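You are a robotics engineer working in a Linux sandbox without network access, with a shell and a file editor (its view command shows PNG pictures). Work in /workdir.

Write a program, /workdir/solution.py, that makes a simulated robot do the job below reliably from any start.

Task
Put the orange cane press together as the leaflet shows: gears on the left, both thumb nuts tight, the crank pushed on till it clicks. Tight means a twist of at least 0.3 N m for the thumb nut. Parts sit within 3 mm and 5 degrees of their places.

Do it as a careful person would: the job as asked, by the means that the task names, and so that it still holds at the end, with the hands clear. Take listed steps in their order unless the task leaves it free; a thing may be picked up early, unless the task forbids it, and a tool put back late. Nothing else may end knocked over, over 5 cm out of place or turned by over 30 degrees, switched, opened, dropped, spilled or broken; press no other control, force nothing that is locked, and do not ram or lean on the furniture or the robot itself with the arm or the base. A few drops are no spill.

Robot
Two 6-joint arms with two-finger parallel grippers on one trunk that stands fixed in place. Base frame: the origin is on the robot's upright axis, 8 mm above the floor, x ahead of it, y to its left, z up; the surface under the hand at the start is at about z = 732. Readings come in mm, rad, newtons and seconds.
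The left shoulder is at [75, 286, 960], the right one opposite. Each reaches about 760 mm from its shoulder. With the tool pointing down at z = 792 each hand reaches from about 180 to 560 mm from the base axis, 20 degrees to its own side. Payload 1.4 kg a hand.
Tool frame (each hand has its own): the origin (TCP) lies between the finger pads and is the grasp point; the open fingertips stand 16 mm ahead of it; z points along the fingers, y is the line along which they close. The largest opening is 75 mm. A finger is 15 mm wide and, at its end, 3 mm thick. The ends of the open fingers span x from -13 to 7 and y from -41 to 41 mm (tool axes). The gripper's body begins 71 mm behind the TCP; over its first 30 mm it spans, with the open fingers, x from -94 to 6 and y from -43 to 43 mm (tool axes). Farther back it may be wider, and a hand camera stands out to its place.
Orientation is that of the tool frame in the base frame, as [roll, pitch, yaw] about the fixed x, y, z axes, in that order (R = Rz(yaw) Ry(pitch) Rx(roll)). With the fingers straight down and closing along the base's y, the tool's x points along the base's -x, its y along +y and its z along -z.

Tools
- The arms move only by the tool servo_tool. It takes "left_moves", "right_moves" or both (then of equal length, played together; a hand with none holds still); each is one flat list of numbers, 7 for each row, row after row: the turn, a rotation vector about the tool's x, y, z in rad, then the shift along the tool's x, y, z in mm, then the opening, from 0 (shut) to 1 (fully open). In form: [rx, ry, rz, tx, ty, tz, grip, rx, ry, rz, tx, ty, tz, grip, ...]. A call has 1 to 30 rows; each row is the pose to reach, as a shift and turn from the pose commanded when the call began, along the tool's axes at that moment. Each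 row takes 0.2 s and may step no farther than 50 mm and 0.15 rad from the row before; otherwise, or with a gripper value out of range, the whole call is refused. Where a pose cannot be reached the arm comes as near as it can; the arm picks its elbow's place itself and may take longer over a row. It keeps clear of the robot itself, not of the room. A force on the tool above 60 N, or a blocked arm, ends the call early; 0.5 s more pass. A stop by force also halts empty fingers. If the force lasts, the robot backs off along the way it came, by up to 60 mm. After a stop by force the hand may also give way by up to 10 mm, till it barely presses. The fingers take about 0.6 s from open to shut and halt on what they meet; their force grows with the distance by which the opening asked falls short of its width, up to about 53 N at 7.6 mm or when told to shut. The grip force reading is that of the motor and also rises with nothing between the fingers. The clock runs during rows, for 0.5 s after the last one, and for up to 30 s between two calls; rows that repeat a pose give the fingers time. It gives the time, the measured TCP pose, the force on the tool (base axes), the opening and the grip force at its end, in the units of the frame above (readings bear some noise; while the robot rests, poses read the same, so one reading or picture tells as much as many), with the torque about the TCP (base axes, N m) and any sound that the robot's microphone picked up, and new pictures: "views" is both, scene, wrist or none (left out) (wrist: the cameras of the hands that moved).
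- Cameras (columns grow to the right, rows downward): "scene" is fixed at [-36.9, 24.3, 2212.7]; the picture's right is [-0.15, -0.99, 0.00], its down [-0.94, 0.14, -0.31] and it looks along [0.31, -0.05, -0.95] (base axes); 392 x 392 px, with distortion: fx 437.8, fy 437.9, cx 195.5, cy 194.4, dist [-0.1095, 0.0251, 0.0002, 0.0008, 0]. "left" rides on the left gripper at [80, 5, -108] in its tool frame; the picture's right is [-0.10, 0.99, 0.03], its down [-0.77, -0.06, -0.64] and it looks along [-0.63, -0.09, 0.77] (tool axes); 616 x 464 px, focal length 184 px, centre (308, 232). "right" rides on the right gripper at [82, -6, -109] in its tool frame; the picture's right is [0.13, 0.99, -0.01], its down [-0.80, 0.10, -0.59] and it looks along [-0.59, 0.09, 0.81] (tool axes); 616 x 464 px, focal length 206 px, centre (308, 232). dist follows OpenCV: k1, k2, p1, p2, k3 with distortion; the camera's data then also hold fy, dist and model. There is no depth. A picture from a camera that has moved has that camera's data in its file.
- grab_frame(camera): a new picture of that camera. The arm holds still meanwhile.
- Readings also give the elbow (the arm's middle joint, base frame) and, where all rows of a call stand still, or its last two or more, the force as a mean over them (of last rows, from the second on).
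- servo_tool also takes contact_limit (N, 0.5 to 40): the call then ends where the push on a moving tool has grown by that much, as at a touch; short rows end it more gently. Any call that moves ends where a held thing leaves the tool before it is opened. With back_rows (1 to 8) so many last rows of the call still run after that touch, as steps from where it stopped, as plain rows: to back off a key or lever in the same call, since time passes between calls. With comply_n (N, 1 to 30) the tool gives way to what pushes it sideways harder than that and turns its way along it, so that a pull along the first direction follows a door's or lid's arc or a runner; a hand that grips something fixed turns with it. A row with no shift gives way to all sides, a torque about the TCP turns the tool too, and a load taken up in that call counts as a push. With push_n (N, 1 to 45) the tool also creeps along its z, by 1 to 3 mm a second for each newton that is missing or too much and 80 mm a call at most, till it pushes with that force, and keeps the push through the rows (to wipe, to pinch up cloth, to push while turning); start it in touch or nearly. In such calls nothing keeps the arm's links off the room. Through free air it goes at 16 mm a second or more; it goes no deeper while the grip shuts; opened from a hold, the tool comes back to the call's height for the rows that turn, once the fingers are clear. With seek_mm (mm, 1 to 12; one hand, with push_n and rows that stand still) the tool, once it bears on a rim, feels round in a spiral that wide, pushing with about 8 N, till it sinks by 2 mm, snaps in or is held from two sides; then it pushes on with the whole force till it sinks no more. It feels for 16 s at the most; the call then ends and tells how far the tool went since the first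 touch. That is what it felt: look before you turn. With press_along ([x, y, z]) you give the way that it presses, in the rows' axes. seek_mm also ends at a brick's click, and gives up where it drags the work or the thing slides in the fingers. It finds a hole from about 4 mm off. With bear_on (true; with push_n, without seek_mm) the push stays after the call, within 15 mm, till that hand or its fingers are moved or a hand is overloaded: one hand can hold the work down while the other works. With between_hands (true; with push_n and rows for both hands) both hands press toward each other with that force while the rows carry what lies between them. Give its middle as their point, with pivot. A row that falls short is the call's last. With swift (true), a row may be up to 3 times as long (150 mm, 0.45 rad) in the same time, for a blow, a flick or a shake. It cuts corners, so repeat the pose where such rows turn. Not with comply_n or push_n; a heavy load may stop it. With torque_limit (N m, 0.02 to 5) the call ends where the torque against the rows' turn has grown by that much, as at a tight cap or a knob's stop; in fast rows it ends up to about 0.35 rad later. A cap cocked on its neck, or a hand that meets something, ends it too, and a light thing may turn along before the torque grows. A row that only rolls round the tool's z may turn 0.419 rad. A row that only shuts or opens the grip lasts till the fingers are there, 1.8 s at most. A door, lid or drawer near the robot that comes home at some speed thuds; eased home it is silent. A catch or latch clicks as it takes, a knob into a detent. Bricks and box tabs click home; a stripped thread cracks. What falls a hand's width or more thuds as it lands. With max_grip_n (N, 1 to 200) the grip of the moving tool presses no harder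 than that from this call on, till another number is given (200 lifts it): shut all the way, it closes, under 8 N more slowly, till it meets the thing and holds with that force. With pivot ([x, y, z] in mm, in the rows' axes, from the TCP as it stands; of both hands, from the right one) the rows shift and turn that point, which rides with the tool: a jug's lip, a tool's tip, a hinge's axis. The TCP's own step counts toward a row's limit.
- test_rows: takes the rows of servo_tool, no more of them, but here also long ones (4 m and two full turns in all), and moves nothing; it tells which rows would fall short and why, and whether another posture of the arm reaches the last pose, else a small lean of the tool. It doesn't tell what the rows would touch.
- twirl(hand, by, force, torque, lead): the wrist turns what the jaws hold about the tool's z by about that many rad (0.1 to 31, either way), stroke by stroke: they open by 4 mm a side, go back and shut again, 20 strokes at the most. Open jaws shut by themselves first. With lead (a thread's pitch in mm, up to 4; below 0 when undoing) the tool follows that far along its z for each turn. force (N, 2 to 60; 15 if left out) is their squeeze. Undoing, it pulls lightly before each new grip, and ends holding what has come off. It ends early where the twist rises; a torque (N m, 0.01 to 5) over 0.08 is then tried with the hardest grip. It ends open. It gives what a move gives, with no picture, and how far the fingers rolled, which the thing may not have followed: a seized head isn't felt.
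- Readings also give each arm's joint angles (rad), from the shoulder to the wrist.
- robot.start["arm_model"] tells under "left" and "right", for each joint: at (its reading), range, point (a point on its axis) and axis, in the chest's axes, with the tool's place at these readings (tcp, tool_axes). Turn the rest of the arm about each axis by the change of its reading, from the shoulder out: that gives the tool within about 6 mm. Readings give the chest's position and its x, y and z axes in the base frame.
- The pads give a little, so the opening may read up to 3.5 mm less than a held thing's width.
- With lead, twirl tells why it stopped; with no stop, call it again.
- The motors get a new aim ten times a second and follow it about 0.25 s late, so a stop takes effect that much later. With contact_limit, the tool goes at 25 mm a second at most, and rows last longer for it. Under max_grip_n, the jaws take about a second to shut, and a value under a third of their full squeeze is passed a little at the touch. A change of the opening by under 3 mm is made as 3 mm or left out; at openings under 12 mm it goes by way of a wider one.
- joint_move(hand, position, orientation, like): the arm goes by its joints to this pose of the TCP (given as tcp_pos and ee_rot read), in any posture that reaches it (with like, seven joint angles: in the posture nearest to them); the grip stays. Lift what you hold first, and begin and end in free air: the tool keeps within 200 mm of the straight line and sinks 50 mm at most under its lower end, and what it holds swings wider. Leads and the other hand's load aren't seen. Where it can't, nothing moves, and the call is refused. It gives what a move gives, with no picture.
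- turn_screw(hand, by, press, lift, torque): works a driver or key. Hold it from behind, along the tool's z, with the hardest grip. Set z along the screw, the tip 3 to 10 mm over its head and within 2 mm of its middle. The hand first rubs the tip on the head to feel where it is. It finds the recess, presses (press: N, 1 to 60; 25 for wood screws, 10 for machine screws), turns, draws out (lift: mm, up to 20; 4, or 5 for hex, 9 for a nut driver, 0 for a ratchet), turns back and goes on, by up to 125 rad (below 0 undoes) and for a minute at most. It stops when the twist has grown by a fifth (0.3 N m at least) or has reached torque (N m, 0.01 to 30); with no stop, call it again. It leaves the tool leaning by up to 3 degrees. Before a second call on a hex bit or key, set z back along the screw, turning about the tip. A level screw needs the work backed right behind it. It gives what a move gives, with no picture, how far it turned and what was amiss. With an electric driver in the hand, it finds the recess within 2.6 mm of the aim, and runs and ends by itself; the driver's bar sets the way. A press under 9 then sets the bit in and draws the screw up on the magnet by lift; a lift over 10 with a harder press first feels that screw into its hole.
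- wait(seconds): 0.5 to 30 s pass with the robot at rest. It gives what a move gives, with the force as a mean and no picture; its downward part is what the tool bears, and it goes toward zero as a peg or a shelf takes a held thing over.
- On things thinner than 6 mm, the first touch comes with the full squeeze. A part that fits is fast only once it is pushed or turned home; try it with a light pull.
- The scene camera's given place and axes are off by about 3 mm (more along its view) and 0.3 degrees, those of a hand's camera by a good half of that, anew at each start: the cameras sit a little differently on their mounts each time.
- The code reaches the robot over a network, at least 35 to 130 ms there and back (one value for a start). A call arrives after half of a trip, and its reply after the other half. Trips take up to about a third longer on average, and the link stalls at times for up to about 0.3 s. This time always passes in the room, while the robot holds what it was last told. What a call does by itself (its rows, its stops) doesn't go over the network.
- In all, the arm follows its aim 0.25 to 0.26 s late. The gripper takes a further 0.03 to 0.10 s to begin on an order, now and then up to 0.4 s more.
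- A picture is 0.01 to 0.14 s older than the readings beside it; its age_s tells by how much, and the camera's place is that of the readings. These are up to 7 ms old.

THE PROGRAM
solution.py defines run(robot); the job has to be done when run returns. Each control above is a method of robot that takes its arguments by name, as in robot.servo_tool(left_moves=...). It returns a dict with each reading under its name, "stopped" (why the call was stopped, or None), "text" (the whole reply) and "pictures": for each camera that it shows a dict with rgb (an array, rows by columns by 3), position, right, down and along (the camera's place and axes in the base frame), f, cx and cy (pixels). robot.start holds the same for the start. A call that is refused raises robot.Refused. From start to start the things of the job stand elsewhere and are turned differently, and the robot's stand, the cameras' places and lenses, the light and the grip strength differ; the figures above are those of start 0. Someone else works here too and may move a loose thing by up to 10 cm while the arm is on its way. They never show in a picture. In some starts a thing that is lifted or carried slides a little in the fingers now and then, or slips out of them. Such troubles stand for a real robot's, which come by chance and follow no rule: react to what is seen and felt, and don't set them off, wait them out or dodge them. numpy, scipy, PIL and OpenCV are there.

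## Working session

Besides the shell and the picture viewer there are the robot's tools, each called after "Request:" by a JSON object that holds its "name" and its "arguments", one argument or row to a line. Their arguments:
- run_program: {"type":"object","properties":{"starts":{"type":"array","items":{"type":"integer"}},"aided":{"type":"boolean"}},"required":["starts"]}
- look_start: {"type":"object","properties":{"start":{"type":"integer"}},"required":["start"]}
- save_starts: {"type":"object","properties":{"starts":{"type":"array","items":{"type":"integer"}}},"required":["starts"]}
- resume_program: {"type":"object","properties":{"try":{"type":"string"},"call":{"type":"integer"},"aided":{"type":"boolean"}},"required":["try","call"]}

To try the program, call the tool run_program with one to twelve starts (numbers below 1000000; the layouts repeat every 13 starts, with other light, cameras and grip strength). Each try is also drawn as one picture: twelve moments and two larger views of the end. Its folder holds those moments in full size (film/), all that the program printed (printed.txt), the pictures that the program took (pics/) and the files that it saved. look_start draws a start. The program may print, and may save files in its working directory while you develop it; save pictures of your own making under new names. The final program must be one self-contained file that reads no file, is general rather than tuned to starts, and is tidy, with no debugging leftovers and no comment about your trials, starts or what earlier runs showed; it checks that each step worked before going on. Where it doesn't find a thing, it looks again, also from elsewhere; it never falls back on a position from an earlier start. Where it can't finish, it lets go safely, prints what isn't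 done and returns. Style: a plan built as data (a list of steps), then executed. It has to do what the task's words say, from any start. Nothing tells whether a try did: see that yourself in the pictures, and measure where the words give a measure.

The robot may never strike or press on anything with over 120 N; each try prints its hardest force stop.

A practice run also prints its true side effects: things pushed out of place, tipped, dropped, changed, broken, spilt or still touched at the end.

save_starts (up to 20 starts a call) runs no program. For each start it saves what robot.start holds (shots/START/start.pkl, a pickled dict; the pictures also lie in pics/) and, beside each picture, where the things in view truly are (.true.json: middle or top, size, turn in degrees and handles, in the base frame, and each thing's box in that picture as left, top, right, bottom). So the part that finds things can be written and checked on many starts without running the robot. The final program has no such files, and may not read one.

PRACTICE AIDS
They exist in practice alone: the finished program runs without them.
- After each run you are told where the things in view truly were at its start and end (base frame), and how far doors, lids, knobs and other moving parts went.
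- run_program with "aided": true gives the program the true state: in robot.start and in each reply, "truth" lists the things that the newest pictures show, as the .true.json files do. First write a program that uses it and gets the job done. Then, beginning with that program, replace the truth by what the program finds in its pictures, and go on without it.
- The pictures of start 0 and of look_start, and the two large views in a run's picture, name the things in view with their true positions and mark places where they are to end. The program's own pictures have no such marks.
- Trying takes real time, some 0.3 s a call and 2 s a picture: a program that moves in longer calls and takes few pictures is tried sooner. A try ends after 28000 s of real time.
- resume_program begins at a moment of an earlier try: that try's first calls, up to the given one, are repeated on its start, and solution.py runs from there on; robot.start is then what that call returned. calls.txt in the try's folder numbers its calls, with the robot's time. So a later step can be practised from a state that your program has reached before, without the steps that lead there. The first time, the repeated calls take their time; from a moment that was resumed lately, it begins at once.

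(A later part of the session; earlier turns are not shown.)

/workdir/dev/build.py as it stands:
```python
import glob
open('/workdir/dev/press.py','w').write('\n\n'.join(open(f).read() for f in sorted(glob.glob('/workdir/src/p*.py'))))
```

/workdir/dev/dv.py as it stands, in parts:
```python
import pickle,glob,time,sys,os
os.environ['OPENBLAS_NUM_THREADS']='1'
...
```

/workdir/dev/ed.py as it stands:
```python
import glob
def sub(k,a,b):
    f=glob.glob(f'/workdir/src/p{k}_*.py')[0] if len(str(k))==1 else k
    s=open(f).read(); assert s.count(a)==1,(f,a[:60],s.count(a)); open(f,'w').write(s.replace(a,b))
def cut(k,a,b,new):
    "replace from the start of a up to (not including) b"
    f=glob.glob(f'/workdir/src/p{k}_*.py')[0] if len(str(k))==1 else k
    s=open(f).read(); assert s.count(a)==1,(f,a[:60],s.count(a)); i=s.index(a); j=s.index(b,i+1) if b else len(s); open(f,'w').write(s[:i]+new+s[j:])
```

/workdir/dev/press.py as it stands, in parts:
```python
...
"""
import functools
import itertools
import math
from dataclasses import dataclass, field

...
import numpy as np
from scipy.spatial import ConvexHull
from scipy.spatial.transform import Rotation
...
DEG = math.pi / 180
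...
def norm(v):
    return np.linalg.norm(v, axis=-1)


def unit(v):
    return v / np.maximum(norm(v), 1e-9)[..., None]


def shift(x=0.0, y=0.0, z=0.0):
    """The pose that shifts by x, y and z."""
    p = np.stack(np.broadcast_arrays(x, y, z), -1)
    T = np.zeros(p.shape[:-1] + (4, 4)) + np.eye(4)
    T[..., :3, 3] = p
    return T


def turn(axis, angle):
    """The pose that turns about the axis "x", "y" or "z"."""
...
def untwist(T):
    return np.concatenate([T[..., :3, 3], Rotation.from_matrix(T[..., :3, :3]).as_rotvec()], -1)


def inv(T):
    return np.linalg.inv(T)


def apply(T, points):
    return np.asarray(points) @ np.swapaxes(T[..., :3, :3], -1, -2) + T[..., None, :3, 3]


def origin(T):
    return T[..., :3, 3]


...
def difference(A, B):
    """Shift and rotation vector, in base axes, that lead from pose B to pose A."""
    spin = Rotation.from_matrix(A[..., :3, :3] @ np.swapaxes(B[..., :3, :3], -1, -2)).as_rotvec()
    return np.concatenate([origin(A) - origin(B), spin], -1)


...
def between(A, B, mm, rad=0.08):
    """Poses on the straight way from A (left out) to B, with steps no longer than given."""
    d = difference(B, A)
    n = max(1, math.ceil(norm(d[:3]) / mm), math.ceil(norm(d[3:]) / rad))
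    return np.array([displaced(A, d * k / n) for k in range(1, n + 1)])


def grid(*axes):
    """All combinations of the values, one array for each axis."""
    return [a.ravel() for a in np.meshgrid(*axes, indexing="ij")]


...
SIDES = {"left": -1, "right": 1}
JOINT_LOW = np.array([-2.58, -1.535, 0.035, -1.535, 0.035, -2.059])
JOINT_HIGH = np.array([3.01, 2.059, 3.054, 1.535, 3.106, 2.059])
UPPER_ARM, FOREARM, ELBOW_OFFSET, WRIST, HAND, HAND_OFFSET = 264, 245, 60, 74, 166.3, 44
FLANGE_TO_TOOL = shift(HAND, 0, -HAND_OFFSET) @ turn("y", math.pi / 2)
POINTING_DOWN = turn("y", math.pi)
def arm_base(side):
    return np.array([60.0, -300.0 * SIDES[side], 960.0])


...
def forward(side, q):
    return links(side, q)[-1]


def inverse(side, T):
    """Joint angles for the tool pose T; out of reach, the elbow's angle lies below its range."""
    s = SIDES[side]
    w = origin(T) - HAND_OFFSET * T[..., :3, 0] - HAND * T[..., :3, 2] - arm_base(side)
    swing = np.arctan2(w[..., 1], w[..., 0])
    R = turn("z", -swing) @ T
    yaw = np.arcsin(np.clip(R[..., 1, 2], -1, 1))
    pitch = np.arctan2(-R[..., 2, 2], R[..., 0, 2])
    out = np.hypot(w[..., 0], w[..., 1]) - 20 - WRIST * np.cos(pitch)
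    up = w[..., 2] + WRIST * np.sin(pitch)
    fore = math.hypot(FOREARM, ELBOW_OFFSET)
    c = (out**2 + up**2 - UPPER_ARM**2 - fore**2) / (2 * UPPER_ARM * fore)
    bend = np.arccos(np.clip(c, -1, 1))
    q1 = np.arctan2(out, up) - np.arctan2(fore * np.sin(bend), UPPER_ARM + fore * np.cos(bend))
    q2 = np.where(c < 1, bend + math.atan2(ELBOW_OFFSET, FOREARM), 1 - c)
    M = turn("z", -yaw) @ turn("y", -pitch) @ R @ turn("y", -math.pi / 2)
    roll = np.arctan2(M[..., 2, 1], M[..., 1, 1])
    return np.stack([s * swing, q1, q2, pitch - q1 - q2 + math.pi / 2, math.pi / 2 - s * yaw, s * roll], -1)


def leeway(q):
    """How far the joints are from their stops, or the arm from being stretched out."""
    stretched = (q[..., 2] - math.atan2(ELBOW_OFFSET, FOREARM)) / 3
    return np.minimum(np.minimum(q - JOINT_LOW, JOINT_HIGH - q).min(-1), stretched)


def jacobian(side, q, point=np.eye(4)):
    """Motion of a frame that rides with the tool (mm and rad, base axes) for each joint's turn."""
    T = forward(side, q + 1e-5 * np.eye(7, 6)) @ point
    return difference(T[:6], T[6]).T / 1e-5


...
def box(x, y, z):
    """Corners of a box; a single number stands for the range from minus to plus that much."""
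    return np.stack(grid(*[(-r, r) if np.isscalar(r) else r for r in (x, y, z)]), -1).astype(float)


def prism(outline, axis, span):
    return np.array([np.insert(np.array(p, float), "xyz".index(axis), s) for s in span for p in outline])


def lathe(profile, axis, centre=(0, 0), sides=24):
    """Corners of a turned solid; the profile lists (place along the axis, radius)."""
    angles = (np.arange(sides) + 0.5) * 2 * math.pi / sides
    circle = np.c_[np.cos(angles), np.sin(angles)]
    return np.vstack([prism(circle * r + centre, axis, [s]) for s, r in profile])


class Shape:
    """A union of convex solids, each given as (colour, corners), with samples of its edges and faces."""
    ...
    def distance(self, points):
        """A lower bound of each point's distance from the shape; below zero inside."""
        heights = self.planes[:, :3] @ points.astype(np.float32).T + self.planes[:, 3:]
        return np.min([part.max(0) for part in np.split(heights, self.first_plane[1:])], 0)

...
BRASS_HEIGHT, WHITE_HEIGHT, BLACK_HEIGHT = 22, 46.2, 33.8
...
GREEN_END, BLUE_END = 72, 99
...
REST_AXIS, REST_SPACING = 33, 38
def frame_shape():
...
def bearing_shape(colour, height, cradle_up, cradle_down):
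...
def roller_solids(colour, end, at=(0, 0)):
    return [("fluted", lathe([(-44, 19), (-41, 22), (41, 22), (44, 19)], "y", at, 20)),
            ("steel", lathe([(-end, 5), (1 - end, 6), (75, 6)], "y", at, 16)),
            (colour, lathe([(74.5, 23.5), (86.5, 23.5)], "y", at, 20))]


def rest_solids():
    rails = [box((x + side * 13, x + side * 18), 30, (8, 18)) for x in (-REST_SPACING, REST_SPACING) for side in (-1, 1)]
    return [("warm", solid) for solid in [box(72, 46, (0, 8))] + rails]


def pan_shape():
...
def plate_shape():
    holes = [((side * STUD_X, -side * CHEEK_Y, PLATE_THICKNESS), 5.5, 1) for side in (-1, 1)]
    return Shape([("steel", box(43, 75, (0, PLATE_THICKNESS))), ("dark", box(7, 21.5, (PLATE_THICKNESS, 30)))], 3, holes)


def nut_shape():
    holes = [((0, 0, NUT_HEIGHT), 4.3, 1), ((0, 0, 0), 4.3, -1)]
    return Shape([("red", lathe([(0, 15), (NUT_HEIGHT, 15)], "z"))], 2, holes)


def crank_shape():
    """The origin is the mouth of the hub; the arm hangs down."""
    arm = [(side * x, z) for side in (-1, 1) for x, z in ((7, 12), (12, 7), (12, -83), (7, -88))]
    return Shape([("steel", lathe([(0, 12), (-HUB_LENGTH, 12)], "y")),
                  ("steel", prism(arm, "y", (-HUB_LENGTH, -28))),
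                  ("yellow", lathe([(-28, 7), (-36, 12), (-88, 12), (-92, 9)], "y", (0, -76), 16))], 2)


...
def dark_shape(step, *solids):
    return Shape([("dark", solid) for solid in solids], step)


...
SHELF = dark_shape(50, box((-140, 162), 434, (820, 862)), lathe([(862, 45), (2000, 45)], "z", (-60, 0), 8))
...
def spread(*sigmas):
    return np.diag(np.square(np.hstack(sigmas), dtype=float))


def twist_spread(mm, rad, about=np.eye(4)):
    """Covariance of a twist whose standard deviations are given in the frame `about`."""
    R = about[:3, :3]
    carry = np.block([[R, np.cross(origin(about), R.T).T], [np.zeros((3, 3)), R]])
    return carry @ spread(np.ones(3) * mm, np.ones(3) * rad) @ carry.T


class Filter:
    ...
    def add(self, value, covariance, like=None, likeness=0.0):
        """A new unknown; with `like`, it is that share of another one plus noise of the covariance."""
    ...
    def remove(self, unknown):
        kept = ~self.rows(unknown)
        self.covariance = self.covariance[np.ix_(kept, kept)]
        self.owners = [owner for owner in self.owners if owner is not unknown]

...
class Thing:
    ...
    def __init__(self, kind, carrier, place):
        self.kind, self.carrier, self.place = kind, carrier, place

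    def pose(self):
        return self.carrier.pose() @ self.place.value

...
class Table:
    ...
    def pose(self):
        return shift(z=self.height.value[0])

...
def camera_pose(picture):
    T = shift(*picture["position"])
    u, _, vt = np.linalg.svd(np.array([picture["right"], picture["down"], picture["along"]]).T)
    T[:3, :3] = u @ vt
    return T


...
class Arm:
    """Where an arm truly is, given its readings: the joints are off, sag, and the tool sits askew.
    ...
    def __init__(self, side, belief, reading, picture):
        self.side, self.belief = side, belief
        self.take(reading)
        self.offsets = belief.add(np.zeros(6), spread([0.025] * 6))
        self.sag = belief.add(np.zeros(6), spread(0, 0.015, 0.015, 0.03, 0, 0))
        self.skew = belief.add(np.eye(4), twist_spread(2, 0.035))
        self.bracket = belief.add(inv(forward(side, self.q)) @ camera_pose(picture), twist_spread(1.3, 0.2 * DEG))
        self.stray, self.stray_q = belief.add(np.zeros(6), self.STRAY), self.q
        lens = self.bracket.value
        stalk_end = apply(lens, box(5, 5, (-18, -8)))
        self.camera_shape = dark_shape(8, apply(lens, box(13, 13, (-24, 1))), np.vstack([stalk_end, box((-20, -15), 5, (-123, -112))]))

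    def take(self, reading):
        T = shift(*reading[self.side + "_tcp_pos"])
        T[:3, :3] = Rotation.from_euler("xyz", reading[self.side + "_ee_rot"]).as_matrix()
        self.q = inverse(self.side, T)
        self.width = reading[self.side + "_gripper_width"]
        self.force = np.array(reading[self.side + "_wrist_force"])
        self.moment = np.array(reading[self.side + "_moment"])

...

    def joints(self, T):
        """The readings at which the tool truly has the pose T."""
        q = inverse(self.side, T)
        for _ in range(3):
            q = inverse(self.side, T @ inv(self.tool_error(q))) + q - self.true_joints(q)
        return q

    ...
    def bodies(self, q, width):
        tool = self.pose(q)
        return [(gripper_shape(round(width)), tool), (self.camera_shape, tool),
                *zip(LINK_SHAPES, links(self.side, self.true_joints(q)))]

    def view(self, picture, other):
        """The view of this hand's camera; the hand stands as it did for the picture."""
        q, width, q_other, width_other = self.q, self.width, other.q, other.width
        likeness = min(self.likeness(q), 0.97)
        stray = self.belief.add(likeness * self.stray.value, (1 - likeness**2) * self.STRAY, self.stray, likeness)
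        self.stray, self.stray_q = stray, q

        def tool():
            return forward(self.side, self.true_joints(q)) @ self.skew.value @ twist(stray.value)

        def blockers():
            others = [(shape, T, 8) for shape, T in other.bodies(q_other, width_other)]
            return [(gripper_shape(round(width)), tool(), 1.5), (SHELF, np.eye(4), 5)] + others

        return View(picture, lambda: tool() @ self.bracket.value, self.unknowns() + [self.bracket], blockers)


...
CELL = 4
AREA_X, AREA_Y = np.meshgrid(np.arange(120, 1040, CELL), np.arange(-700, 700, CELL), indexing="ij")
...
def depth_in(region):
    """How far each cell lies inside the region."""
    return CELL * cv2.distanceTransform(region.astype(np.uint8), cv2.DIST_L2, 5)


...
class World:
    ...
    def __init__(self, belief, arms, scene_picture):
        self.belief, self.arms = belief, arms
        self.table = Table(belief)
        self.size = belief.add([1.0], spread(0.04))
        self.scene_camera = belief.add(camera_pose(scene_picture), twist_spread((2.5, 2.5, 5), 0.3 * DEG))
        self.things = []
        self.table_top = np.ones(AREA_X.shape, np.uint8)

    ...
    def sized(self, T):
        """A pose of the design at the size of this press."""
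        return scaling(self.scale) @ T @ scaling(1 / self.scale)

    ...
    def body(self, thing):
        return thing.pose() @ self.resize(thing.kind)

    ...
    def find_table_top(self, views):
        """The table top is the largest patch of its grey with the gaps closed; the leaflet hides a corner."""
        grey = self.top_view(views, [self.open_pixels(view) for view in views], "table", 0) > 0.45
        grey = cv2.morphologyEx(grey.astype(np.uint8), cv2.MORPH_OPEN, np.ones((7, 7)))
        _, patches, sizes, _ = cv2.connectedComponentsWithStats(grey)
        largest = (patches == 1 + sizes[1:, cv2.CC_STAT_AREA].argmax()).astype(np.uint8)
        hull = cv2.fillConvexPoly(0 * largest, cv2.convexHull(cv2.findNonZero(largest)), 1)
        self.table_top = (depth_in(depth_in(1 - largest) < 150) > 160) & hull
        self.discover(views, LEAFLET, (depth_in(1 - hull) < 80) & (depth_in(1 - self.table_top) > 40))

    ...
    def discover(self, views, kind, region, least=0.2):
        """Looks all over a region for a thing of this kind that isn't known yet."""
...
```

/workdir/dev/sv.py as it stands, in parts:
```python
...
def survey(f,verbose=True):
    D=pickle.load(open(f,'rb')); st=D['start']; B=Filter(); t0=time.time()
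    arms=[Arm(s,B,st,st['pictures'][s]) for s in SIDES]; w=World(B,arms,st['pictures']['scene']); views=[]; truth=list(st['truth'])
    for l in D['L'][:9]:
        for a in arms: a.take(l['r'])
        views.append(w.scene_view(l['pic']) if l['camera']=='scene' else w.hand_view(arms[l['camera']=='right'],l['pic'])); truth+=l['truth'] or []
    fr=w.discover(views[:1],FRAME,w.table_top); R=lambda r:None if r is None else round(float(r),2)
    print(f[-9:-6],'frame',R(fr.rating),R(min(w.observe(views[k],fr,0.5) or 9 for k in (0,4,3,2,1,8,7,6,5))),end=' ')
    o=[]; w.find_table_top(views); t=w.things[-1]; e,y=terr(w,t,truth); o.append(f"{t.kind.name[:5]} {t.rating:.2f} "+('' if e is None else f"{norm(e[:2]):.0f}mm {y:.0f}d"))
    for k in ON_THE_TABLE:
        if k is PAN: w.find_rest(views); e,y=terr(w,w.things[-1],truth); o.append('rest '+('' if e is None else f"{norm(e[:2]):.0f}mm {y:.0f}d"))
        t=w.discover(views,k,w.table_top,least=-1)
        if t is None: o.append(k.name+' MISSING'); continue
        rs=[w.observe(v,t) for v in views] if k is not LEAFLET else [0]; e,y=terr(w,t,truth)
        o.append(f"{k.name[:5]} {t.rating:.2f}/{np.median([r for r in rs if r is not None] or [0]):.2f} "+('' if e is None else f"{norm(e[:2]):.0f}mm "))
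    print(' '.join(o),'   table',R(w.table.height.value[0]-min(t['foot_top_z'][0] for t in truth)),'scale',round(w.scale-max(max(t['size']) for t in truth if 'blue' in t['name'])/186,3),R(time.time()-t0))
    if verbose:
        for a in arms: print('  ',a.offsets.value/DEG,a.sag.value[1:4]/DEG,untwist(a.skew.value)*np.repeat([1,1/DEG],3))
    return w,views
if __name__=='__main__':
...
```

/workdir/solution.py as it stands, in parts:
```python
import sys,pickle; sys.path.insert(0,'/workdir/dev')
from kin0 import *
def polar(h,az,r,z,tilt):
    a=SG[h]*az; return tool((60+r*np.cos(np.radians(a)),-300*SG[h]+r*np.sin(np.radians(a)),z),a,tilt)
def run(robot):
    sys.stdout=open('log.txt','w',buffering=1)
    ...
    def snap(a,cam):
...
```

View /workdir/pics/m.png

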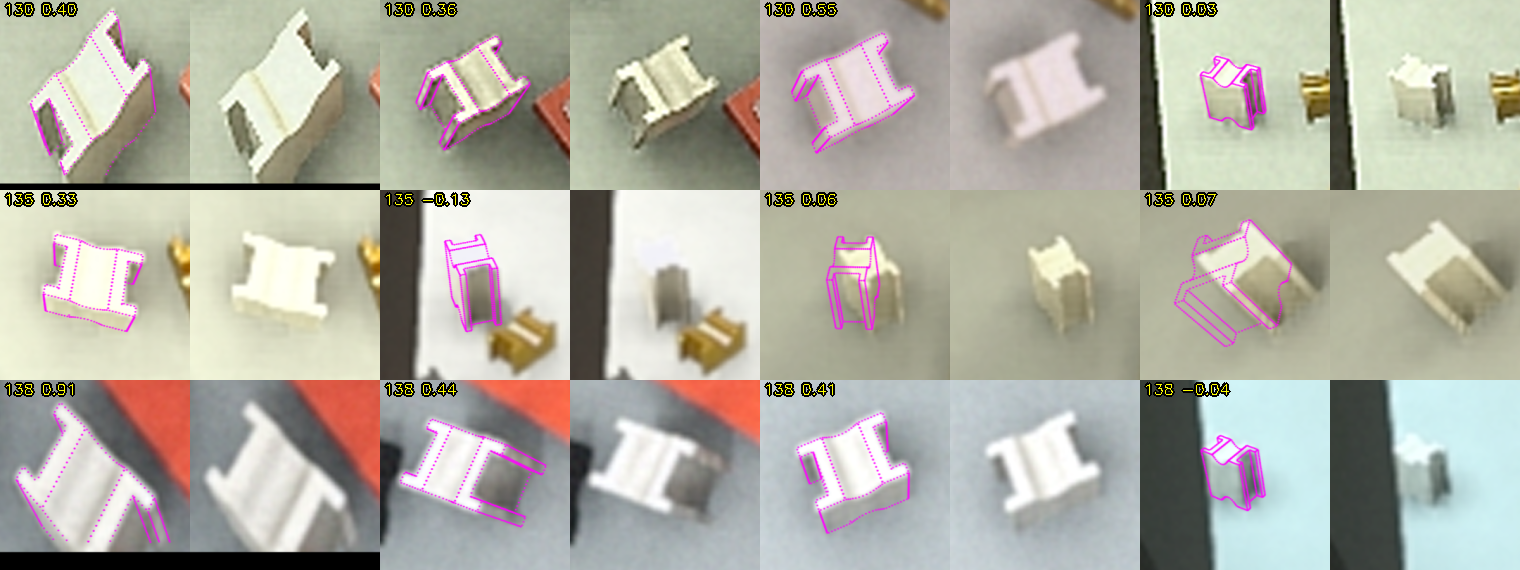

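```bash
cd /workdir && cat runs/013_start43/solution.py; head -12 runs/013_start43/log.txt | cut -c1-220; sed -n 1,6p runs/013_start43/calls.txt | cut -c1-300; cat runs/014_start130/printed.txt | head -20 | cut -c1-400
```

```text
import sys,pickle; sys.path.insert(0,'/workdir/dev')
from press import *
np.set_printoptions(precision=2,suppress=True,linewidth=200)
FR=np.radians([0.4,1.3,1.0,0.85,0.68,0.62])
class A_:
    def __init__(s,robot,h):
        s.robot=robot;s.h=h;s.r=robot.start
    def read(s):
        T=shift(*s.r[s.h+'_tcp_pos']); T[:3,:3]=Rotation.from_euler('xyz',s.r[s.h+'_ee_rot']).as_matrix(); return T
    def q(s): return inverse(s.h,s.read())
    def sync(s,T):
        s.r=s.robot.joint_move(hand=s.h,position=origin(T).tolist(),orientation=Rotation.from_matrix(T[:3,:3]).as_euler('xyz').tolist()); s.cmd=T
    def send(s,qs):
        T=forward(s.h,np.array(qs)); v=untwist(inv(s.cmd)@T)
        s.r=s.robot.servo_tool(**{s.h+'_moves':np.c_[v[:,3:],v[:,:3],np.ones(len(v))].ravel().tolist()},swift=True); s.cmd=T[-1]
        if 'out of reach' in s.r['text'] or s.r['stopped']: print(s.r['text'])
SUB=np.array(list(itertools.product([0,1],repeat=6)),float)
def run(robot):
    sys.stdout=open('log.txt','w',buffering=1)
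    h='right'; A=A_(robot,h); rng=np.random.default_rng(1); L=[]
    Wt=np.r_[1,1,1,[1/DEG*0.8]*3]
    for T0 in [tool_pose((440,-330,960),-.3,20*DEG),tool_pose((550,-400,930),-40*DEG,30*DEG)]:
        A.sync(T0); A.send([inverse(h,T0)]*3)
        b=np.radians([[.5,1.6,1.2,.9,.7,.65]]*2); slope=np.array([.6,1.3,1.2,.8,.5,.5]); sig=np.radians([.05,.08,.08,.06,.05,.05])
        for k in range(12):
            T=displaced(T0,np.r_[rng.normal(0,1.5,3),rng.normal(0,.005,3)]); log=[]
            for it in range(7):
                q=A.q(); e=difference(T,A.read())*Wt; J=jacobian(h,q)*Wt[:,None]
                log.append(round(float(norm(e[:3])),1))
                Js=J*SUB[:,None,:]; dq=np.linalg.solve(Js.swapaxes(1,2)@Js+np.diag((norm(J.T)*.15)**2),(Js.swapaxes(1,2)@e)[...,None])[...,0]
                c=norm(dq@J.T-e)**2+(SUB*(norm(J.T)**2*(sig**2+(.15*dq)**2))).sum(1); dq=dq[c.argmin()]
                if not dq.any(): break
                s=np.sign(dq); i=((s>0).astype(int),np.arange(6)); a=b[i]+np.abs(dq)/slope; mid=(b[1]-b[0])/2*.8
                p=np.where(s!=0,q+s*a,q+mid)
                A.send([p,p,q+dq+mid]); d=(A.q()-q)*s
                L.append(('A',q,s*a,A.q()-q,dq))
                b[i]+=np.where(s!=0,np.clip((np.abs(dq)-d)/slope*np.where(d>.04*DEG,.6,1.),-.4*DEG,.25*DEG),0)
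            print('A',log,difference(T,A.read())*np.r_[1,1,1,[1/DEG]*3])
        print(np.degrees(b))
        for amp in (1.7,2.1):
          bias=np.zeros(6)
          for k in range(12):
            T=displaced(T0,np.r_[rng.normal(0,1.5,3),rng.normal(0,.005,3)]); qt=inverse(h,T)
            A.send([qt+bias+FR*np.array([1,1,-1,1,1,1])*(-1)**n*a for n,a in enumerate(np.r_[[amp]*6,np.linspace(amp,1.0,8),0])])
            print('B',amp,difference(T,A.read())*np.r_[1,1,1,[1/DEG]*3],np.degrees(qt-A.q())); bias+=(qt-A.q())*(.8 if k<2 else .3)
          print(np.degrees(bias))
    pickle.dump(L,open('L.pkl','wb'))
A [4.4, 1.2, 1.0, 3.8, 1.3, 1.1, 0.5] [ 0.12 -0.07  0.5  -0.4   0.26 -0.08]
A [1.4, 0.7, 1.0, 0.5, 0.5, 1.9, 1.3] [-0.01 -0.13  0.25  0.1  -0.24 -0.01]
A [1.6, 2.2, 2.3, 1.2, 0.3, 0.6, 0.3] [-0.1   0.06  0.28 -0.06 -0.46 -0.02]
A [1.0, 0.9, 1.0, 1.0, 0.7, 0.7, 3.4] [-0.07 -0.29  0.21 -0.38  0.04 -0.09]
A [4.0, 0.9, 1.4, 1.5, 0.3, 0.4, 0.6] [-0.47 -0.53  0.14 -0.1  -0.91 -0.02]
A [6.8, 2.5, 1.3, 1.5, 0.6, 0.7, 0.3] [ 0.18  0.43  0.13  0.43 -0.01  0.13]
A [3.9, 2.4, 1.0, 0.7, 0.8, 0.7, 1.1] [-0.27 -0.47 -0.35  0.06 -1.09  0.04]
A [1.0, 2.6, 2.6, 1.4, 1.2, 2.9, 2.1] [ 0.49 -0.52  0.85 -0.36 -0.59 -0.24]
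A [3.1, 0.6, 0.8, 1.2, 1.3, 1.4, 0.7] [ 0.49 -0.56  0.48 -0.17 -0.23 -0.1 ]
A [3.9, 1.7, 1.0, 0.7, 0.5, 0.3] [-0.18  0.09 -0.23 -0.16 -0.19  0.04]
A [4.0, 1.7, 2.6, 0.5, 0.6, 0.8, 1.3] [ 0.08  0.11 -0.07 -0.2  -0.58  0.07]
A [1.4, 1.2, 1.2, 0.5, 0.5, 0.7, 0.7] [ 0.05 -0.06 -0.57 -0.1  -0.32 -0.15]
1 0.9 s joint_move
2 2.1 s servo_tool
3 3.3 s servo_tool
4 4.5 s servo_tool
5 5.6 s servo_tool
6 6.8 s servo_tool
```

```bash
cd /workdir/src && cat > p4_things.py <<'E'
# ----------------------------------------------------------------------------- kinds of things

PAD = 8
LEANS = np.arange(-55, 56, 5) * DEG
ALL_ROUND = np.r_[LEANS, np.arange(60, 301, 15) * DEG]


def grips(point, closing, width, leans=LEANS, cost=0.0, half=(0, 0, 0)):
    """(tool pose, width, cost) for each lean about the y of `closing`, with the camera on either side.

    The middle of the pads lies at the point, or by `half` out from it towards the hand.
    """
    poses = closing @ turn("y", leans) @ POINTING_DOWN
    poses = shift(*(point - poses[:, :3, 2] * half).T) @ poses @ shift(z=-PAD)
    return [(T @ turn("z", flip), width, cost) for T in poses for flip in (0, math.pi)]


ALONG_Y, ALONG_X = np.eye(4), turn("z", math.pi / 2)


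@dataclass(eq=False)
class Kind:
    """`bulk` is the shape to keep clear of and `period` the range of turns on the table that look different.

    `rests` are the usual ways to lie there, `falls` the others.
    """
    name: str
    shape: Shape
    grips: list = ()
    bulk: Shape = None
    period: float = math.pi
    rests: tuple = (np.eye(4),)
    falls: tuple = ()
    scaled: bool = True

    def __post_init__(self):
        self.bulk = self.bulk or self.shape


def bearing_kind(name, colour, height, cradle_up, cradle_down):
    middle = np.array([0, 0, height / 2])
    holds = (grips(middle, ALONG_Y, 25, ALL_ROUND, 0.3, (10, 0, height / 2 - 10.5))
             + grips(middle, ALONG_Y, 25, ALL_ROUND, 0.0, (5, 0, max(height / 2 - 16, -2)))
             + grips(middle, ALONG_X, 40, ALL_ROUND, 2.0, (0, 0, max(height / 2 - 14, 0))))
    falls = [shift(z=12.5) @ turn("x", side * math.pi / 2) @ shift(*-middle) for side in (1, -1)]
    falls += [shift(z=20) @ turn("y", side * math.pi / 2) @ shift(*-middle) for side in (1, -1)]
    falls += [shift(z=height) @ turn("y", math.pi)] * (cradle_up != cradle_down)
    return Kind(name, bearing_shape(colour, height, cradle_up, cradle_down), holds,
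                dark_shape(6, box(20, 12.5, (0, height))), falls=tuple(falls))


def roller_kind(colour, end):
    holds = [grip for roll in LEANS[2::3] for y, cost in ((-14, 0.8), (6, 0.0), (24, 0.5))
             for grip in grips((0, y, 0), turn("y", roll) @ ALONG_X, 44, LEANS[1::2], cost, -4)]
    bulk = dark_shape(8, *(lathe([(a, r), (b, r)], "y", sides=8) for a, b, r in ((-44, 44, 23), (-end, 75, 6.5), (74, 87, 27))))
    return Kind(colour + " gear roller", Shape(roller_solids(colour, end), 3), holds, bulk, 2 * math.pi,
                (shift(z=REST_AXIS),), (shift(z=23.5),))


def pan_kind():
    holds = [grip for side in (-1, 1) for along in (-15, 0, 15) for grip in
             grips((side * 54, along, 13), ALONG_X, 2, cost=abs(along) / 40) + grips((along, side * 46, 13), ALONG_Y, 2, cost=abs(along) / 40)]
    return Kind("juice pan", pan_shape(), holds)


def plate_kind():
    return Kind("top plate", plate_shape(), [grip for y in (-13, 0, 13) for grip in grips((0, y, 19), ALONG_X, 14, cost=abs(y) / 8)])


def nut_kind():
    holds = [grip for yaw in np.arange(0, math.pi, 15 * DEG) for grip in grips((0, 0, 10.5), turn("z", yaw), 30, LEANS[1::2])]
    return Kind("thumb nut", nut_shape(), holds, period=0.0)


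def crank_kind():
    holds = [grip for z, cost in ((-28, 0.0), (-45, 0.5)) for grip in grips((0, -24, z), ALONG_Y, 8, np.arange(0, 360, 7.5) * DEG, cost)]
    return Kind("crank", crank_shape(), holds, None, 2 * math.pi, tuple(shift(z=12) @ turn("y", side * math.pi / 2) for side in (1, -1)))


FRAME = Kind("frame", frame_shape())
LEAFLET = Kind("leaflet", Shape([("steel", prism([(-95, 0), (53, 265), (96, 0)], "y", (-210, 210)))], 8), scaled=False)
REST = Kind("roller rest", Shape(rest_solids(), 3))
GREEN, BLUE = roller_kind("green", GREEN_END), roller_kind("blue", BLUE_END)
PAN, PLATE, NUT, CRANK = pan_kind(), plate_kind(), nut_kind(), crank_kind()
BRASS = bearing_kind("brass bearing", "yellow", BRASS_HEIGHT, 1, 0)
WHITE = bearing_kind("white bearing", "white", WHITE_HEIGHT, 1, 1)
BLACK = bearing_kind("black bearing", "dark", BLACK_HEIGHT, 0, 1)
ON_THE_TABLE = (NUT, NUT, PLATE, GREEN, BLUE, PAN, BLACK, BLACK, CRANK, BRASS, BRASS, WHITE, WHITE)
E
cat > p7_hand.py <<'E'
# ------------------------------------------------------------------------------- moving a hand

FULL_OPENING = 75
LEVERS = np.array([450, 450, 350, 250, 200, 130])
JOINT_SETS = np.array(list(itertools.product((0.0, 1.0), repeat=6)))[1:]


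class Setback(Exception):
    """Something did not go as meant; the step goes on from how things are now."""


def tolerance(x, y, z, degrees):
    return np.r_[x, y, z, np.ones(3) * degrees * DEG]


def paced(waypoints, mm):
    """Rows along joint waypoints that start and end gently, about `mm` apart."""
    q = np.array(waypoints)
    along = np.r_[0, np.cumsum(norm(np.diff(q, axis=0) * LEVERS))]
    at = along[-1] * (1 - np.cos(np.linspace(0, math.pi, math.ceil(along[-1] / mm) + 2)[1:])) / 2
    return np.stack([np.interp(at, along, joint) for joint in q.T], 1)


class Hand(Arm):
    """Drives an arm. A joint stirs only once its aim leads by `drag` (backwards, forwards), which is learnt."""

    def __init__(self, robot, side, belief):
        super().__init__(side, belief, robot.start, robot.start["pictures"][side])
        self.robot, self.aim, self.opening = robot, self.q, self.width
        self.drag = DEG * np.array([[-0.45, -1.6, -1.1, -0.8, -0.6, -0.55], [0.4, 1.45, 0.9, 0.8, 0.5, 0.5]])

    def picture(self):
        return self.robot.grab_frame(camera=self.side)["pictures"][self.side]

    def rest_here(self):
        """Sets the aim to where the arm is, so that it is known again."""
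        self.aim = self.q
        T = forward(self.side, self.q)
        with contextlib.suppress(self.robot.Refused):
            self.take(self.robot.joint_move(hand=self.side, position=origin(T).tolist(),
                                            orientation=Rotation.from_matrix(T[:3, :3]).as_euler("xyz").tolist()))

    def play(self, aims, openings=None):
        """Plays rows of joint aims and openings in mm."""
        aims = np.clip(aims, np.maximum(JOINT_LOW, (-9, -9, STRETCHED + 0.03, -9, -9, -9)), JOINT_HIGH)
        openings = np.clip(np.broadcast_to(self.opening if openings is None else openings, len(aims)), 0, FULL_OPENING)
        for first in range(0, len(aims), 30):
            chunk, grip = aims[first:first + 30], openings[first:first + 30]
            rows = untwist(inv(forward(self.side, self.aim)) @ forward(self.side, chunk))
            moves = np.c_[rows[:, 3:], rows[:, :3], grip / FULL_OPENING].ravel().tolist()
            reply = self.robot.servo_tool(**{self.side + "_moves": moves}, swift=True)
            self.take(reply)
            self.aim, self.opening = chunk[-1], grip[-1]
            if reply["stopped"] or "out of reach" in reply["text"]:
                self.rest_here()
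                raise Setback(f"the {self.side} arm stopped short: {reply['stopped'] or 'out of reach'}")

    def lead(self, direction):
        """How far the aims should lead for joints that move this way (-1 to 1)."""
        return self.drag.mean(0) + 0.4 * (self.drag[1] - self.drag[0]) * direction

    def grip(self, opening):
        self.play([self.q + self.lead(0)] * 3, opening)

    def glide(self, waypoints, mm=35, opening=None):
        path = paced([self.q, *waypoints], mm)
        self.play(path + self.lead(np.tanh(np.diff([self.q, *path], axis=0) / (0.005 * DEG))), opening)

    def line(self, *poses):
        """Joint waypoints for straight ways between tool poses."""
        return list(self.joints(np.vstack([between(A, B, 8) for A, B in zip(poses, poses[1:])])))

    def slide(self, *poses, mm=12):
        self.glide(self.line(self.pose(), *poses), mm)

    def pulse(self, turns):
        """Turns some joints a little by a short push past their drag."""
        q, direction = self.q, np.sign(turns)
        which, yielding = ((direction > 0).astype(int), np.arange(6)), np.array([0.6, 1.3, 1.2, 0.8, 0.5, 0.5])
        push = q + np.where(direction, self.drag[which] + turns / yielding, self.lead(0))
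        self.play([push, push, q + turns + self.lead(0)])
        gone = (self.q - q) * direction
        missing = (np.abs(turns) - gone) / yielding * np.where(gone > 0.04 * DEG, 0.6, 1.0)
        self.drag[which] += direction * np.clip(missing, -0.4 * DEG, 0.3 * DEG)

    def settle(self, goal, within, point=np.eye(4), axes=np.eye(4), tries=8):
        """Brings a frame that rides with the tool to a goal, within a tolerance along the given axes."""
        weigh = np.kron(np.eye(2), axes[:3, :3].T) / within[:, None]
        for left in range(tries, -1, -1):
            error = weigh @ difference(goal, self.pose() @ point)
            if np.abs(error).max() < 1 or not left:
                return np.abs(error).max()
            J = weigh @ jacobian(self.side, self.q, point)
            used = J.T * JOINT_SETS[:, :, None]
            turns = np.linalg.solve(used @ used.swapaxes(1, 2) + spread(0.15 * norm(J.T)), used @ error[:, None])[..., 0]
            scatter = JOINT_SETS * norm(J.T) * np.hypot(DEG * np.array([0.05, 0.08, 0.08, 0.06, 0.05, 0.05]), 0.15 * turns)
            self.pulse(np.clip(turns[np.hypot(norm(turns @ J.T - error), norm(scatter)).argmin()], -2 * DEG, 2 * DEG))
E
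cat > p8_planner.py <<'E'
# ------------------------------------------------------------------------------------- planning

FAR = 25
HAND_OVER_COST = 4.0


def gap(a, A, b, B):
    """The clearance between two shapes at their poses, up to FAR."""
    least = FAR
    for shape, other, T in ((a, b, inv(B) @ A), (b, a, inv(A) @ B)):
        points = apply(T, shape.skin)
        points = points[((points > other.low - FAR) & (points < other.high + FAR)).all(1)]
        if len(points):
            least = min(least, other.distance(points).min())
    return least


def cheapest(costs, toll, patience=40):
    """The least sum of cost and toll, and its index. Tolls are never negative and dear to work out."""
    best, choice = np.inf, None
    for flat in np.argsort(costs, axis=None)[:patience]:
        index = np.unravel_index(flat, costs.shape)
        if costs[index] >= best:
            break
        total = costs[index] + toll(*index)
        if total < best:
            best, choice = total, index
    return best, choice


def raised(T, way):
    return shift(*np.moveaxis(way, -1, 0)) @ T


def way_out(tool, length=60):
    """The way by which a tool leaves a thing on the table: half upwards, half backwards."""
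    return length * unit(Z - tool[..., :3, 2])


class Room:
    """What an arm has to keep clear of just now."""

    def __init__(self, world, hand, ignored=None):
        self.hand, self.floor, self.tolls = hand, origin(world.table.pose())[2], {}
        self.load = [(thing.kind.bulk, inv(hand.pose()) @ world.body(thing)) for thing in world.things if thing.carrier is hand]
        self.obstacles = [(SHELF, np.eye(4))] + [(thing.kind.bulk, world.body(thing)) for thing in world.things
                                                 if thing.carrier is not hand and thing is not ignored]
        self.obstacles += [body for arm in world.arms if arm is not hand for body in arm.bodies(arm.q, arm.width)]
        corners = [apply(T, shape.corners) for shape, T in self.obstacles]
        self.low, self.high = np.array([c.min(0) for c in corners]), np.array([c.max(0) for c in corners])

    def clearance(self, bodies):
        """The least gap between these bodies and any obstacle, and their height over the table."""
        least, lowest = FAR, np.inf
        for shape, T in bodies:
            corners = apply(T, shape.corners)
            lowest = min(lowest, corners[:, 2].min())
            for i in np.flatnonzero(((corners.max(0) > self.low - FAR) & (corners.min(0) < self.high + FAR)).all(1)):
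                if least > 0:
                    least = min(least, gap(shape, T, *self.obstacles[i]))
        return least, lowest - self.floor

    def strain(self, tools, ways):
        """The cost of standing at these tool poses and at the ends of their ways; infinite out of reach."""
        hand, ways = self.hand, np.broadcast_to(ways, origin(tools).shape)
        cost = np.full(tools.shape[:-2], np.inf)
        lens = origin(tools @ hand.bracket.value)
        able = (tools[..., 2, 2] < -0.3) & (lens[..., 2] > self.floor + 22) & (norm(origin(tools) - arm_base(hand.side)) < 770)
        if able.any():
            spare = np.minimum(*(leeway(hand.joints(T, 1)) for T in (tools[able], raised(tools[able], ways[able]))))
            cost[able] = np.where(spare > 0.035, 0.06 / spare, np.inf) + 2 * (1 + tools[able][:, 2, 2])
        return cost

    def crowding(self, tool, way, opening):
        """The cost of how close the arm comes to things on a straight way; infinite if it touches."""
        key = np.r_[tool[:3, :3].ravel() * 50, origin(tool), way, opening].round().astype(int).tobytes()
        if key not in self.tolls:
            least = FAR
            for q in self.hand.joints(raised(tool, way * np.linspace(0, 1, 2 + int(norm(way) / 25))[:, None])):
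                if least > 1:
                    clear, height = self.clearance(self.hand.bodies(q, opening))
                    least = min(least, clear, 4 * height)
            self.tolls[key] = 8 / min(least, 12) - 8 / 12 if least > 1 else np.inf
        return self.tolls[key]

    def freedom(self, q, opening):
        tool = self.hand.pose(q)
        clear, height = self.clearance(self.hand.bodies(q, opening) + [(shape, tool @ T) for shape, T in self.load])
        return min(clear, height / 3)

    def escapes(self, q):
        """Postures above or behind q, for a route to pass."""
        T = forward(self.hand.side, q)
        near = [q] + [inverse(self.hand.side, raised(T, way)) for way in (50 * Z, 110 * Z, -60 * T[:3, 2], -130 * T[:3, 2])]
        found = np.array([p - (0, lift, 0, 0, 0, 0) for p in near for lift in (0, 0.12, 0.3, 0.55)])[1:]
        return found[leeway(found) > 0.02]

    def route(self, goal, opening):
        """Joint waypoints from where the arm is to the goal, clear of everything."""
        ends = np.array([self.hand.q, goal])
        nodes = np.vstack([ends, *map(self.escapes, ends)])
        at_ends = np.array([self.freedom(q, opening) for q in ends])

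        def passable(q):
            allowed = (np.minimum(at_ends - 1.5, 0.7 * at_ends) + 0.1 * norm((q - ends) * LEVERS)).min()
            return self.freedom(q, opening) > min(allowed, FAR - 3)

        nodes = nodes[[passable(q) for q in nodes]]
        lengths = norm((nodes[:, None] - nodes) * LEVERS) + 20
        tested = set()
        while True:
            total, before = dijkstra(lengths, indices=1, return_predecessors=True)
            if np.isinf(total[0]):
                raise Setback("there is no clear way for the arm")
            way = [0]
            while way[-1] != 1:
                a, b = way[-1], before[way[-1]]
                if (a, b) not in tested and not all(map(passable, np.linspace(nodes[a], nodes[b], 2 + int(lengths[a, b] / 22))[1:-1])):
                    lengths[a, b] = lengths[b, a] = np.inf
                    break
                tested.add((a, b))
                way.append(b)
            else:
                return nodes[way[1:]]


class Planner:
    """Chooses hands, grips and, where need be, places to set a thing down on its way to a step's seat."""

    def __init__(self, world, step):
        self.world, self.step = world, step
        poses, widths, self.grip_costs = map(np.array, zip(*step.kind.grips))
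        self.grips, self.widths = world.sized(poses), widths * world.scale
        self.seat_costs = None

    def seats(self):
        """Poses at which the thing may be let go, the ways out from them, and what each costs."""
        step, frame = self.step, self.world.frame.pose()
        angles, drops = grid(step.turns, step.drops)
        poses = frame @ self.world.sized(shift(z=drops) @ step.seat @ turn(step.axis, angles))
        ways = (step.entry + step.hover - drops)[:, None] * self.world.scale * (frame[:3, :3] @ step.direction)
        return poses, ways, drops / 12

    def best_seat(self, room, grip, width):
        poses, ways, costs = self.seats()
        tools = poses @ grip
        cost, choice = cheapest(costs + room.strain(tools, ways), lambda i: room.crowding(tools[i], ways[i], width + 6))
        return cost, None if choice is None else poses[choice]

    def spots(self, thing):
        """Poses on bare table in front of the robot, and what each costs."""
        world, kind = self.world, thing.kind
        bare = world.table_top.copy()
        for other in world.things:
            if other is not thing:
                plan = (apply(world.body(other), other.kind.bulk.corners)[:, 1::-1] - (AREA_Y[0, 0], AREA_X[0, 0])) / CELL
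                cv2.fillConvexPoly(bare, cv2.convexHull(plan.round().astype(np.int32)), 0)
        spare = depth_in(bare) - kind.shape.radius
        costs = np.where((spare > 8) & (AREA_X > 270) & (AREA_X < 620) & (np.abs(AREA_Y) < 450), 25 / np.clip(spare, 1, 70), np.inf)
        costs += np.hypot(AREA_X - 380, AREA_Y / 2) / 400
        rests = kind.falls if kind in (GREEN, BLUE) else kind.rests + kind.falls * (thing.fallen)
        yaws = turn("z", np.arange(0, 2 * math.pi, 30 * DEG))
        poses, prices = [], []
        while np.isfinite(costs.min()) and len(poses) < 30 * len(rests):
            i = np.unravel_index(costs.argmin(), costs.shape)
            for rest in map(world.sized, rests):
                middle = apply(rest, [kind.shape.centre])[0]
                poses.append(world.table.pose() @ shift(AREA_X[i], AREA_Y[i]) @ yaws @ shift(*-middle[:2]) @ rest)
                prices.append([costs[i]] * len(yaws))
            costs[np.hypot(AREA_X - AREA_X[i], AREA_Y - AREA_Y[i]) < 60] = np.inf
        return np.reshape(poses, (-1, 4, 4)), np.ravel(prices)

    def prospects(self, thing):
        """What it will cost to finish from each hand's grips, and from each spot on the table."""
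        rooms = [Room(self.world, hand, thing) for hand in self.world.arms]
        if self.seat_costs is None:
            self.seat_costs = np.array([[self.best_seat(room, *grip)[0] for grip in zip(self.grips, self.widths)] for room in rooms])
        spots, prices = self.spots(thing)
        tools = spots[:, None] @ self.grips
        strains = np.array([room.strain(tools, 45 * Z) for room in rooms])
        held = self.seat_costs
        for _ in range(3):
            lying = prices + HAND_OVER_COST + (strains + (self.grip_costs + held)[:, None]).min((0, 2))
            held = np.minimum(self.seat_costs, (strains + lying[:, None]).min(1, initial=np.inf))
        return held, spots, lying

    def opening(self, grip):
        return min(self.widths[grip] + 18, FULL_OPENING)

    def best_grip(self, thing, favourite=None):
        """The hand and the number of the grip by which to pick the thing up, or None."""
        rooms = [Room(self.world, hand) for hand in self.world.arms]
        tools = thing.pose() @ self.grips
        ways = way_out(tools)
        costs = self.prospects(thing)[0] + self.grip_costs + [room.strain(tools, ways) + (room.hand is not favourite) / 2 for room in rooms]
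        cost, choice = cheapest(costs, lambda h, g: rooms[h].crowding(tools[g], ways[g], self.opening(g)), 300)
        self.cost = cost
        return None if choice is None else (self.world.arms[choice[0]], choice[1])

    def best_place(self, thing):
        """Where the hand that holds the thing should put it, and whether that is its seat."""
        hand, grip = thing.carrier, inv(thing.place.value)
        room = Room(self.world, hand)
        seat_cost, seat = self.best_seat(room, grip, hand.width)
        _, spots, lying = self.prospects(thing)
        tools = spots @ grip
        spot_cost, choice = cheapest(np.minimum(lying, 99) + room.strain(tools, 45 * Z),
                                     lambda i: room.crowding(tools[i], way_out(tools[i]), hand.width + 18), 150)
        if seat is None and choice is None:
            raise Setback(f"there is no place to put the {thing.kind.name}")
        return (seat, True) if seat_cost < spot_cost + 2 else (spots[choice], False)
E
cd ../dev && python3 - <<'E'
from ed import *
sub(1,'import functools','import contextlib\nimport functools')
sub(1,'from dataclasses import dataclass, field','from dataclasses import dataclass')
sub(1,'from scipy.spatial import ConvexHull','from scipy.sparse.csgraph import dijkstra\nfrom scipy.spatial import ConvexHull')
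sub(1,'FLANGE_TO_TOOL = ','STRETCHED = math.atan2(ELBOW_OFFSET, FOREARM)\nFLANGE_TO_TOOL = ')
sub(1,'bend + math.atan2(ELBOW_OFFSET, FOREARM)','bend + STRETCHED')
sub(1,'''    stretched = (q[..., 2] - math.atan2(ELBOW_OFFSET, FOREARM)) / 3
    return np.minimum(np.minimum(q - JOINT_LOW, JOINT_HIGH - q).min(-1), stretched)''','''    return np.minimum(np.minimum(q - JOINT_LOW, JOINT_HIGH - q).min(-1), (q[..., 2] - STRETCHED) / 4)''')
sub(5,'''    def joints(self, T):''','''    def joints(self, T, rounds=3):''')
sub(5,'for _ in range(3):','for _ in range(rounds):')
sub(5,'''        self.kind, self.carrier, self.place = kind, carrier, place
''','''        self.kind, self.carrier, self.place = kind, carrier, place
        self.fitted = self.fallen = False
''')
sub(5,'''        self.bracket = belief.add(inv(forward(side, self.q)) @ camera_pose(picture), twist_spread(1.3, 0.2 * DEG))
        self.stray, self.stray_q = belief.add(np.zeros(6), self.STRAY), self.q
        lens = self.bracket.value
''','''        self.lens = lens = inv(forward(side, self.q)) @ camera_pose(picture)
        self.bracket = belief.add(lens, twist_spread(1.3, 0.2 * DEG))
        self.stray, self.stray_q, self.old_strays = belief.add(np.zeros(6), self.STRAY), self.q, []
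''')
sub(5,'''        """The view of this hand's camera; the hand stands as it did for the picture."""
''','''        """The view of a picture that this hand's camera has just taken."""
        self.q = inverse(self.side, camera_pose(picture) @ inv(self.lens))
        self.old_strays.append(self.stray)
''')
sub(5,'''    def view(self, picture, other):''','''    def forget_views(self):
        while self.old_strays:
            self.belief.remove(self.old_strays.pop())

    def view(self, picture, other):''')
sub(6,'(depth_in(1 - hull) < 80) & (depth_in(1 - self.table_top) > 40))','(depth_in(1 - self.table_top) > 40) & (AREA_X > origin(self.frame.pose())[0]))')
sub(6,'''        self.things = []
''','''        self.things, self.frame = [], None
''')
sub('sv.py',"fr=w.discover(views[:1],FRAME,w.table_top)","fr=w.frame=w.discover(views[:1],FRAME,(AREA_X>250)&(AREA_X<700)&(abs(AREA_Y)<350))")
sub('sv.py',"arms=[Arm(s,B,st,st['pictures'][s]) for s in SIDES]","arms=[Hand(types.SimpleNamespace(start=st),s,B) for s in SIDES]")
sub('dv.py',"import pickle,","import types,io,press,pickle,")
open('dv.py','a').write('''
class Pk(pickle.Pickler):
    def persistent_id(s,o):
        if isinstance(o,Kind): return o.name
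        if isinstance(o,types.SimpleNamespace) or type(o).__name__=='Proxy': return 'robot'
def save(o,f): Pk(open(f,'wb')).dump(o)
def load(f,robot=None):
    u=pickle.Unpickler(open(f,'rb')); K={k.name:k for k in vars(press).values() if isinstance(k,Kind)}; K['robot']=robot
    class U(pickle.Unpickler):
        def persistent_load(s,n): return K[n]
    return U(open(f,'rb')).load()
''')
sub('sv.py',"    return w,views","    [a.forget_views() for a in arms]; save(w,f'/workdir/dev/w{int(f[-9:-6])%13}.pkl')\n    return w,views")
E
python3 build.py && (python3 sv.py 130 131 132 133 134 135 > /tmp/a.txt 2>&1 & python3 sv.py 136 137 138 139 140 142 > /tmp/b.txt 2>&1; wait; cat /tmp/a.txt /tmp/b.txt | sed -E 's/thumb.*crank/.../' )
```

```text
130 frame 0.74 0.75 leafl 0.66 15mm -1d ... 0.92/0.54 6mm  brass 0.77/0.40 7mm  brass 0.71/0.33 8mm  white 0.58/0.33 8mm  white 0.37/0.07 8mm     table -6.01 scale 0.002 16.03
131 frame 0.64 0.7 leafl 0.59 7mm -0d ... 1.03/0.70 2mm  brass 0.98/0.63 3mm  brass 0.83/0.49 5mm  white 0.63/0.36 3mm  white 0.62/0.32 3mm     table -4.37 scale 0.003 17.36
132 frame 0.63 0.55 leafl 0.71  ... 1.06/0.65 2mm  brass 0.98/0.63 1mm  brass 0.79/0.46 5mm  white 0.47/0.20 1mm  white 0.35/0.03 3mm     table -7.15 scale 0.007 16.54
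133 frame 0.79 0.73 leafl 0.30 987mm 0d ... 0.78/0.43 14mm  brass 0.79/0.55 17mm  brass 0.73/0.38 24mm  white 0.38/0.28 525mm  white 0.27/0.05 24mm     table 3.61 scale -0.011 16.88
134 frame 0.73 0.82 leafl 0.69 4mm -1d ... 1.04/0.72 3mm  brass 0.79/0.43 1mm  brass 0.58/0.36 3mm  white 0.60/0.45 3mm  white 0.47/0.15 1mm     table 2.04 scale -0.006 14.98
135 frame 0.88 0.89 leafl 0.70 3mm -0d ... 1.02/0.60 2mm  brass 0.70/0.48 5mm  brass 0.63/0.25 5mm  white 0.21/0.11 6mm  white 0.23/-0.07 6mm     table -4.73 scale -0.004 16.24
136 frame 0.77 0.69 leafl 0.74  ... 0.74/0.44 3mm  brass 0.94/0.58 3mm  brass 0.55/0.40 5mm  white 0.61/0.36 6mm  white 0.50/0.30 5mm     table -6.13 scale -0.0 18.15
137 frame 0.55 0.66 leafl 0.56 3mm 0d ... 0.87/0.47 6mm  brass 0.96/0.65 5mm  brass 0.88/0.44 6mm  white 0.62/0.37 5mm  white 0.40/0.07 6mm     table 2.55 scale -0.007 15.08
138 frame 0.78 0.68 leafl 0.25 624mm 8d ... 0.86/0.63 3mm  brass 0.67/0.32 11mm  brass 0.64/0.37 13mm  white 0.48/0.29 8mm  white 0.35/0.20 299mm     table -2.3 scale 0.001 15.06
139 frame 0.47 0.75 leafl 0.62 14mm -1d ... 0.96/0.64 11mm  brass 1.01/0.65 10mm  brass 0.87/0.51 10mm  white 0.40/0.17 8mm  white 0.29/-0.04 6mm     table 0.4 scale -0.006 17.13
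140 frame 0.74 0.82 leafl 0.66 6mm -0d ... 0.79/0.46 6mm  brass 0.96/0.64 5mm  brass 0.70/0.28 4mm  white 0.67/0.42 6mm  white 0.54/0.28 7mm     table -1.03 scale -0.006 16.69
142 frame 0.54 0.76 leafl 0.32 526mm 6d ... 1.05/0.63 6mm  brass 0.90/0.58 7mm  brass 0.83/0.32 9mm  white 0.42/0.25 9mm  white 0.37/0.23 215mm     table 2.17 scale -0.006 15.45
```

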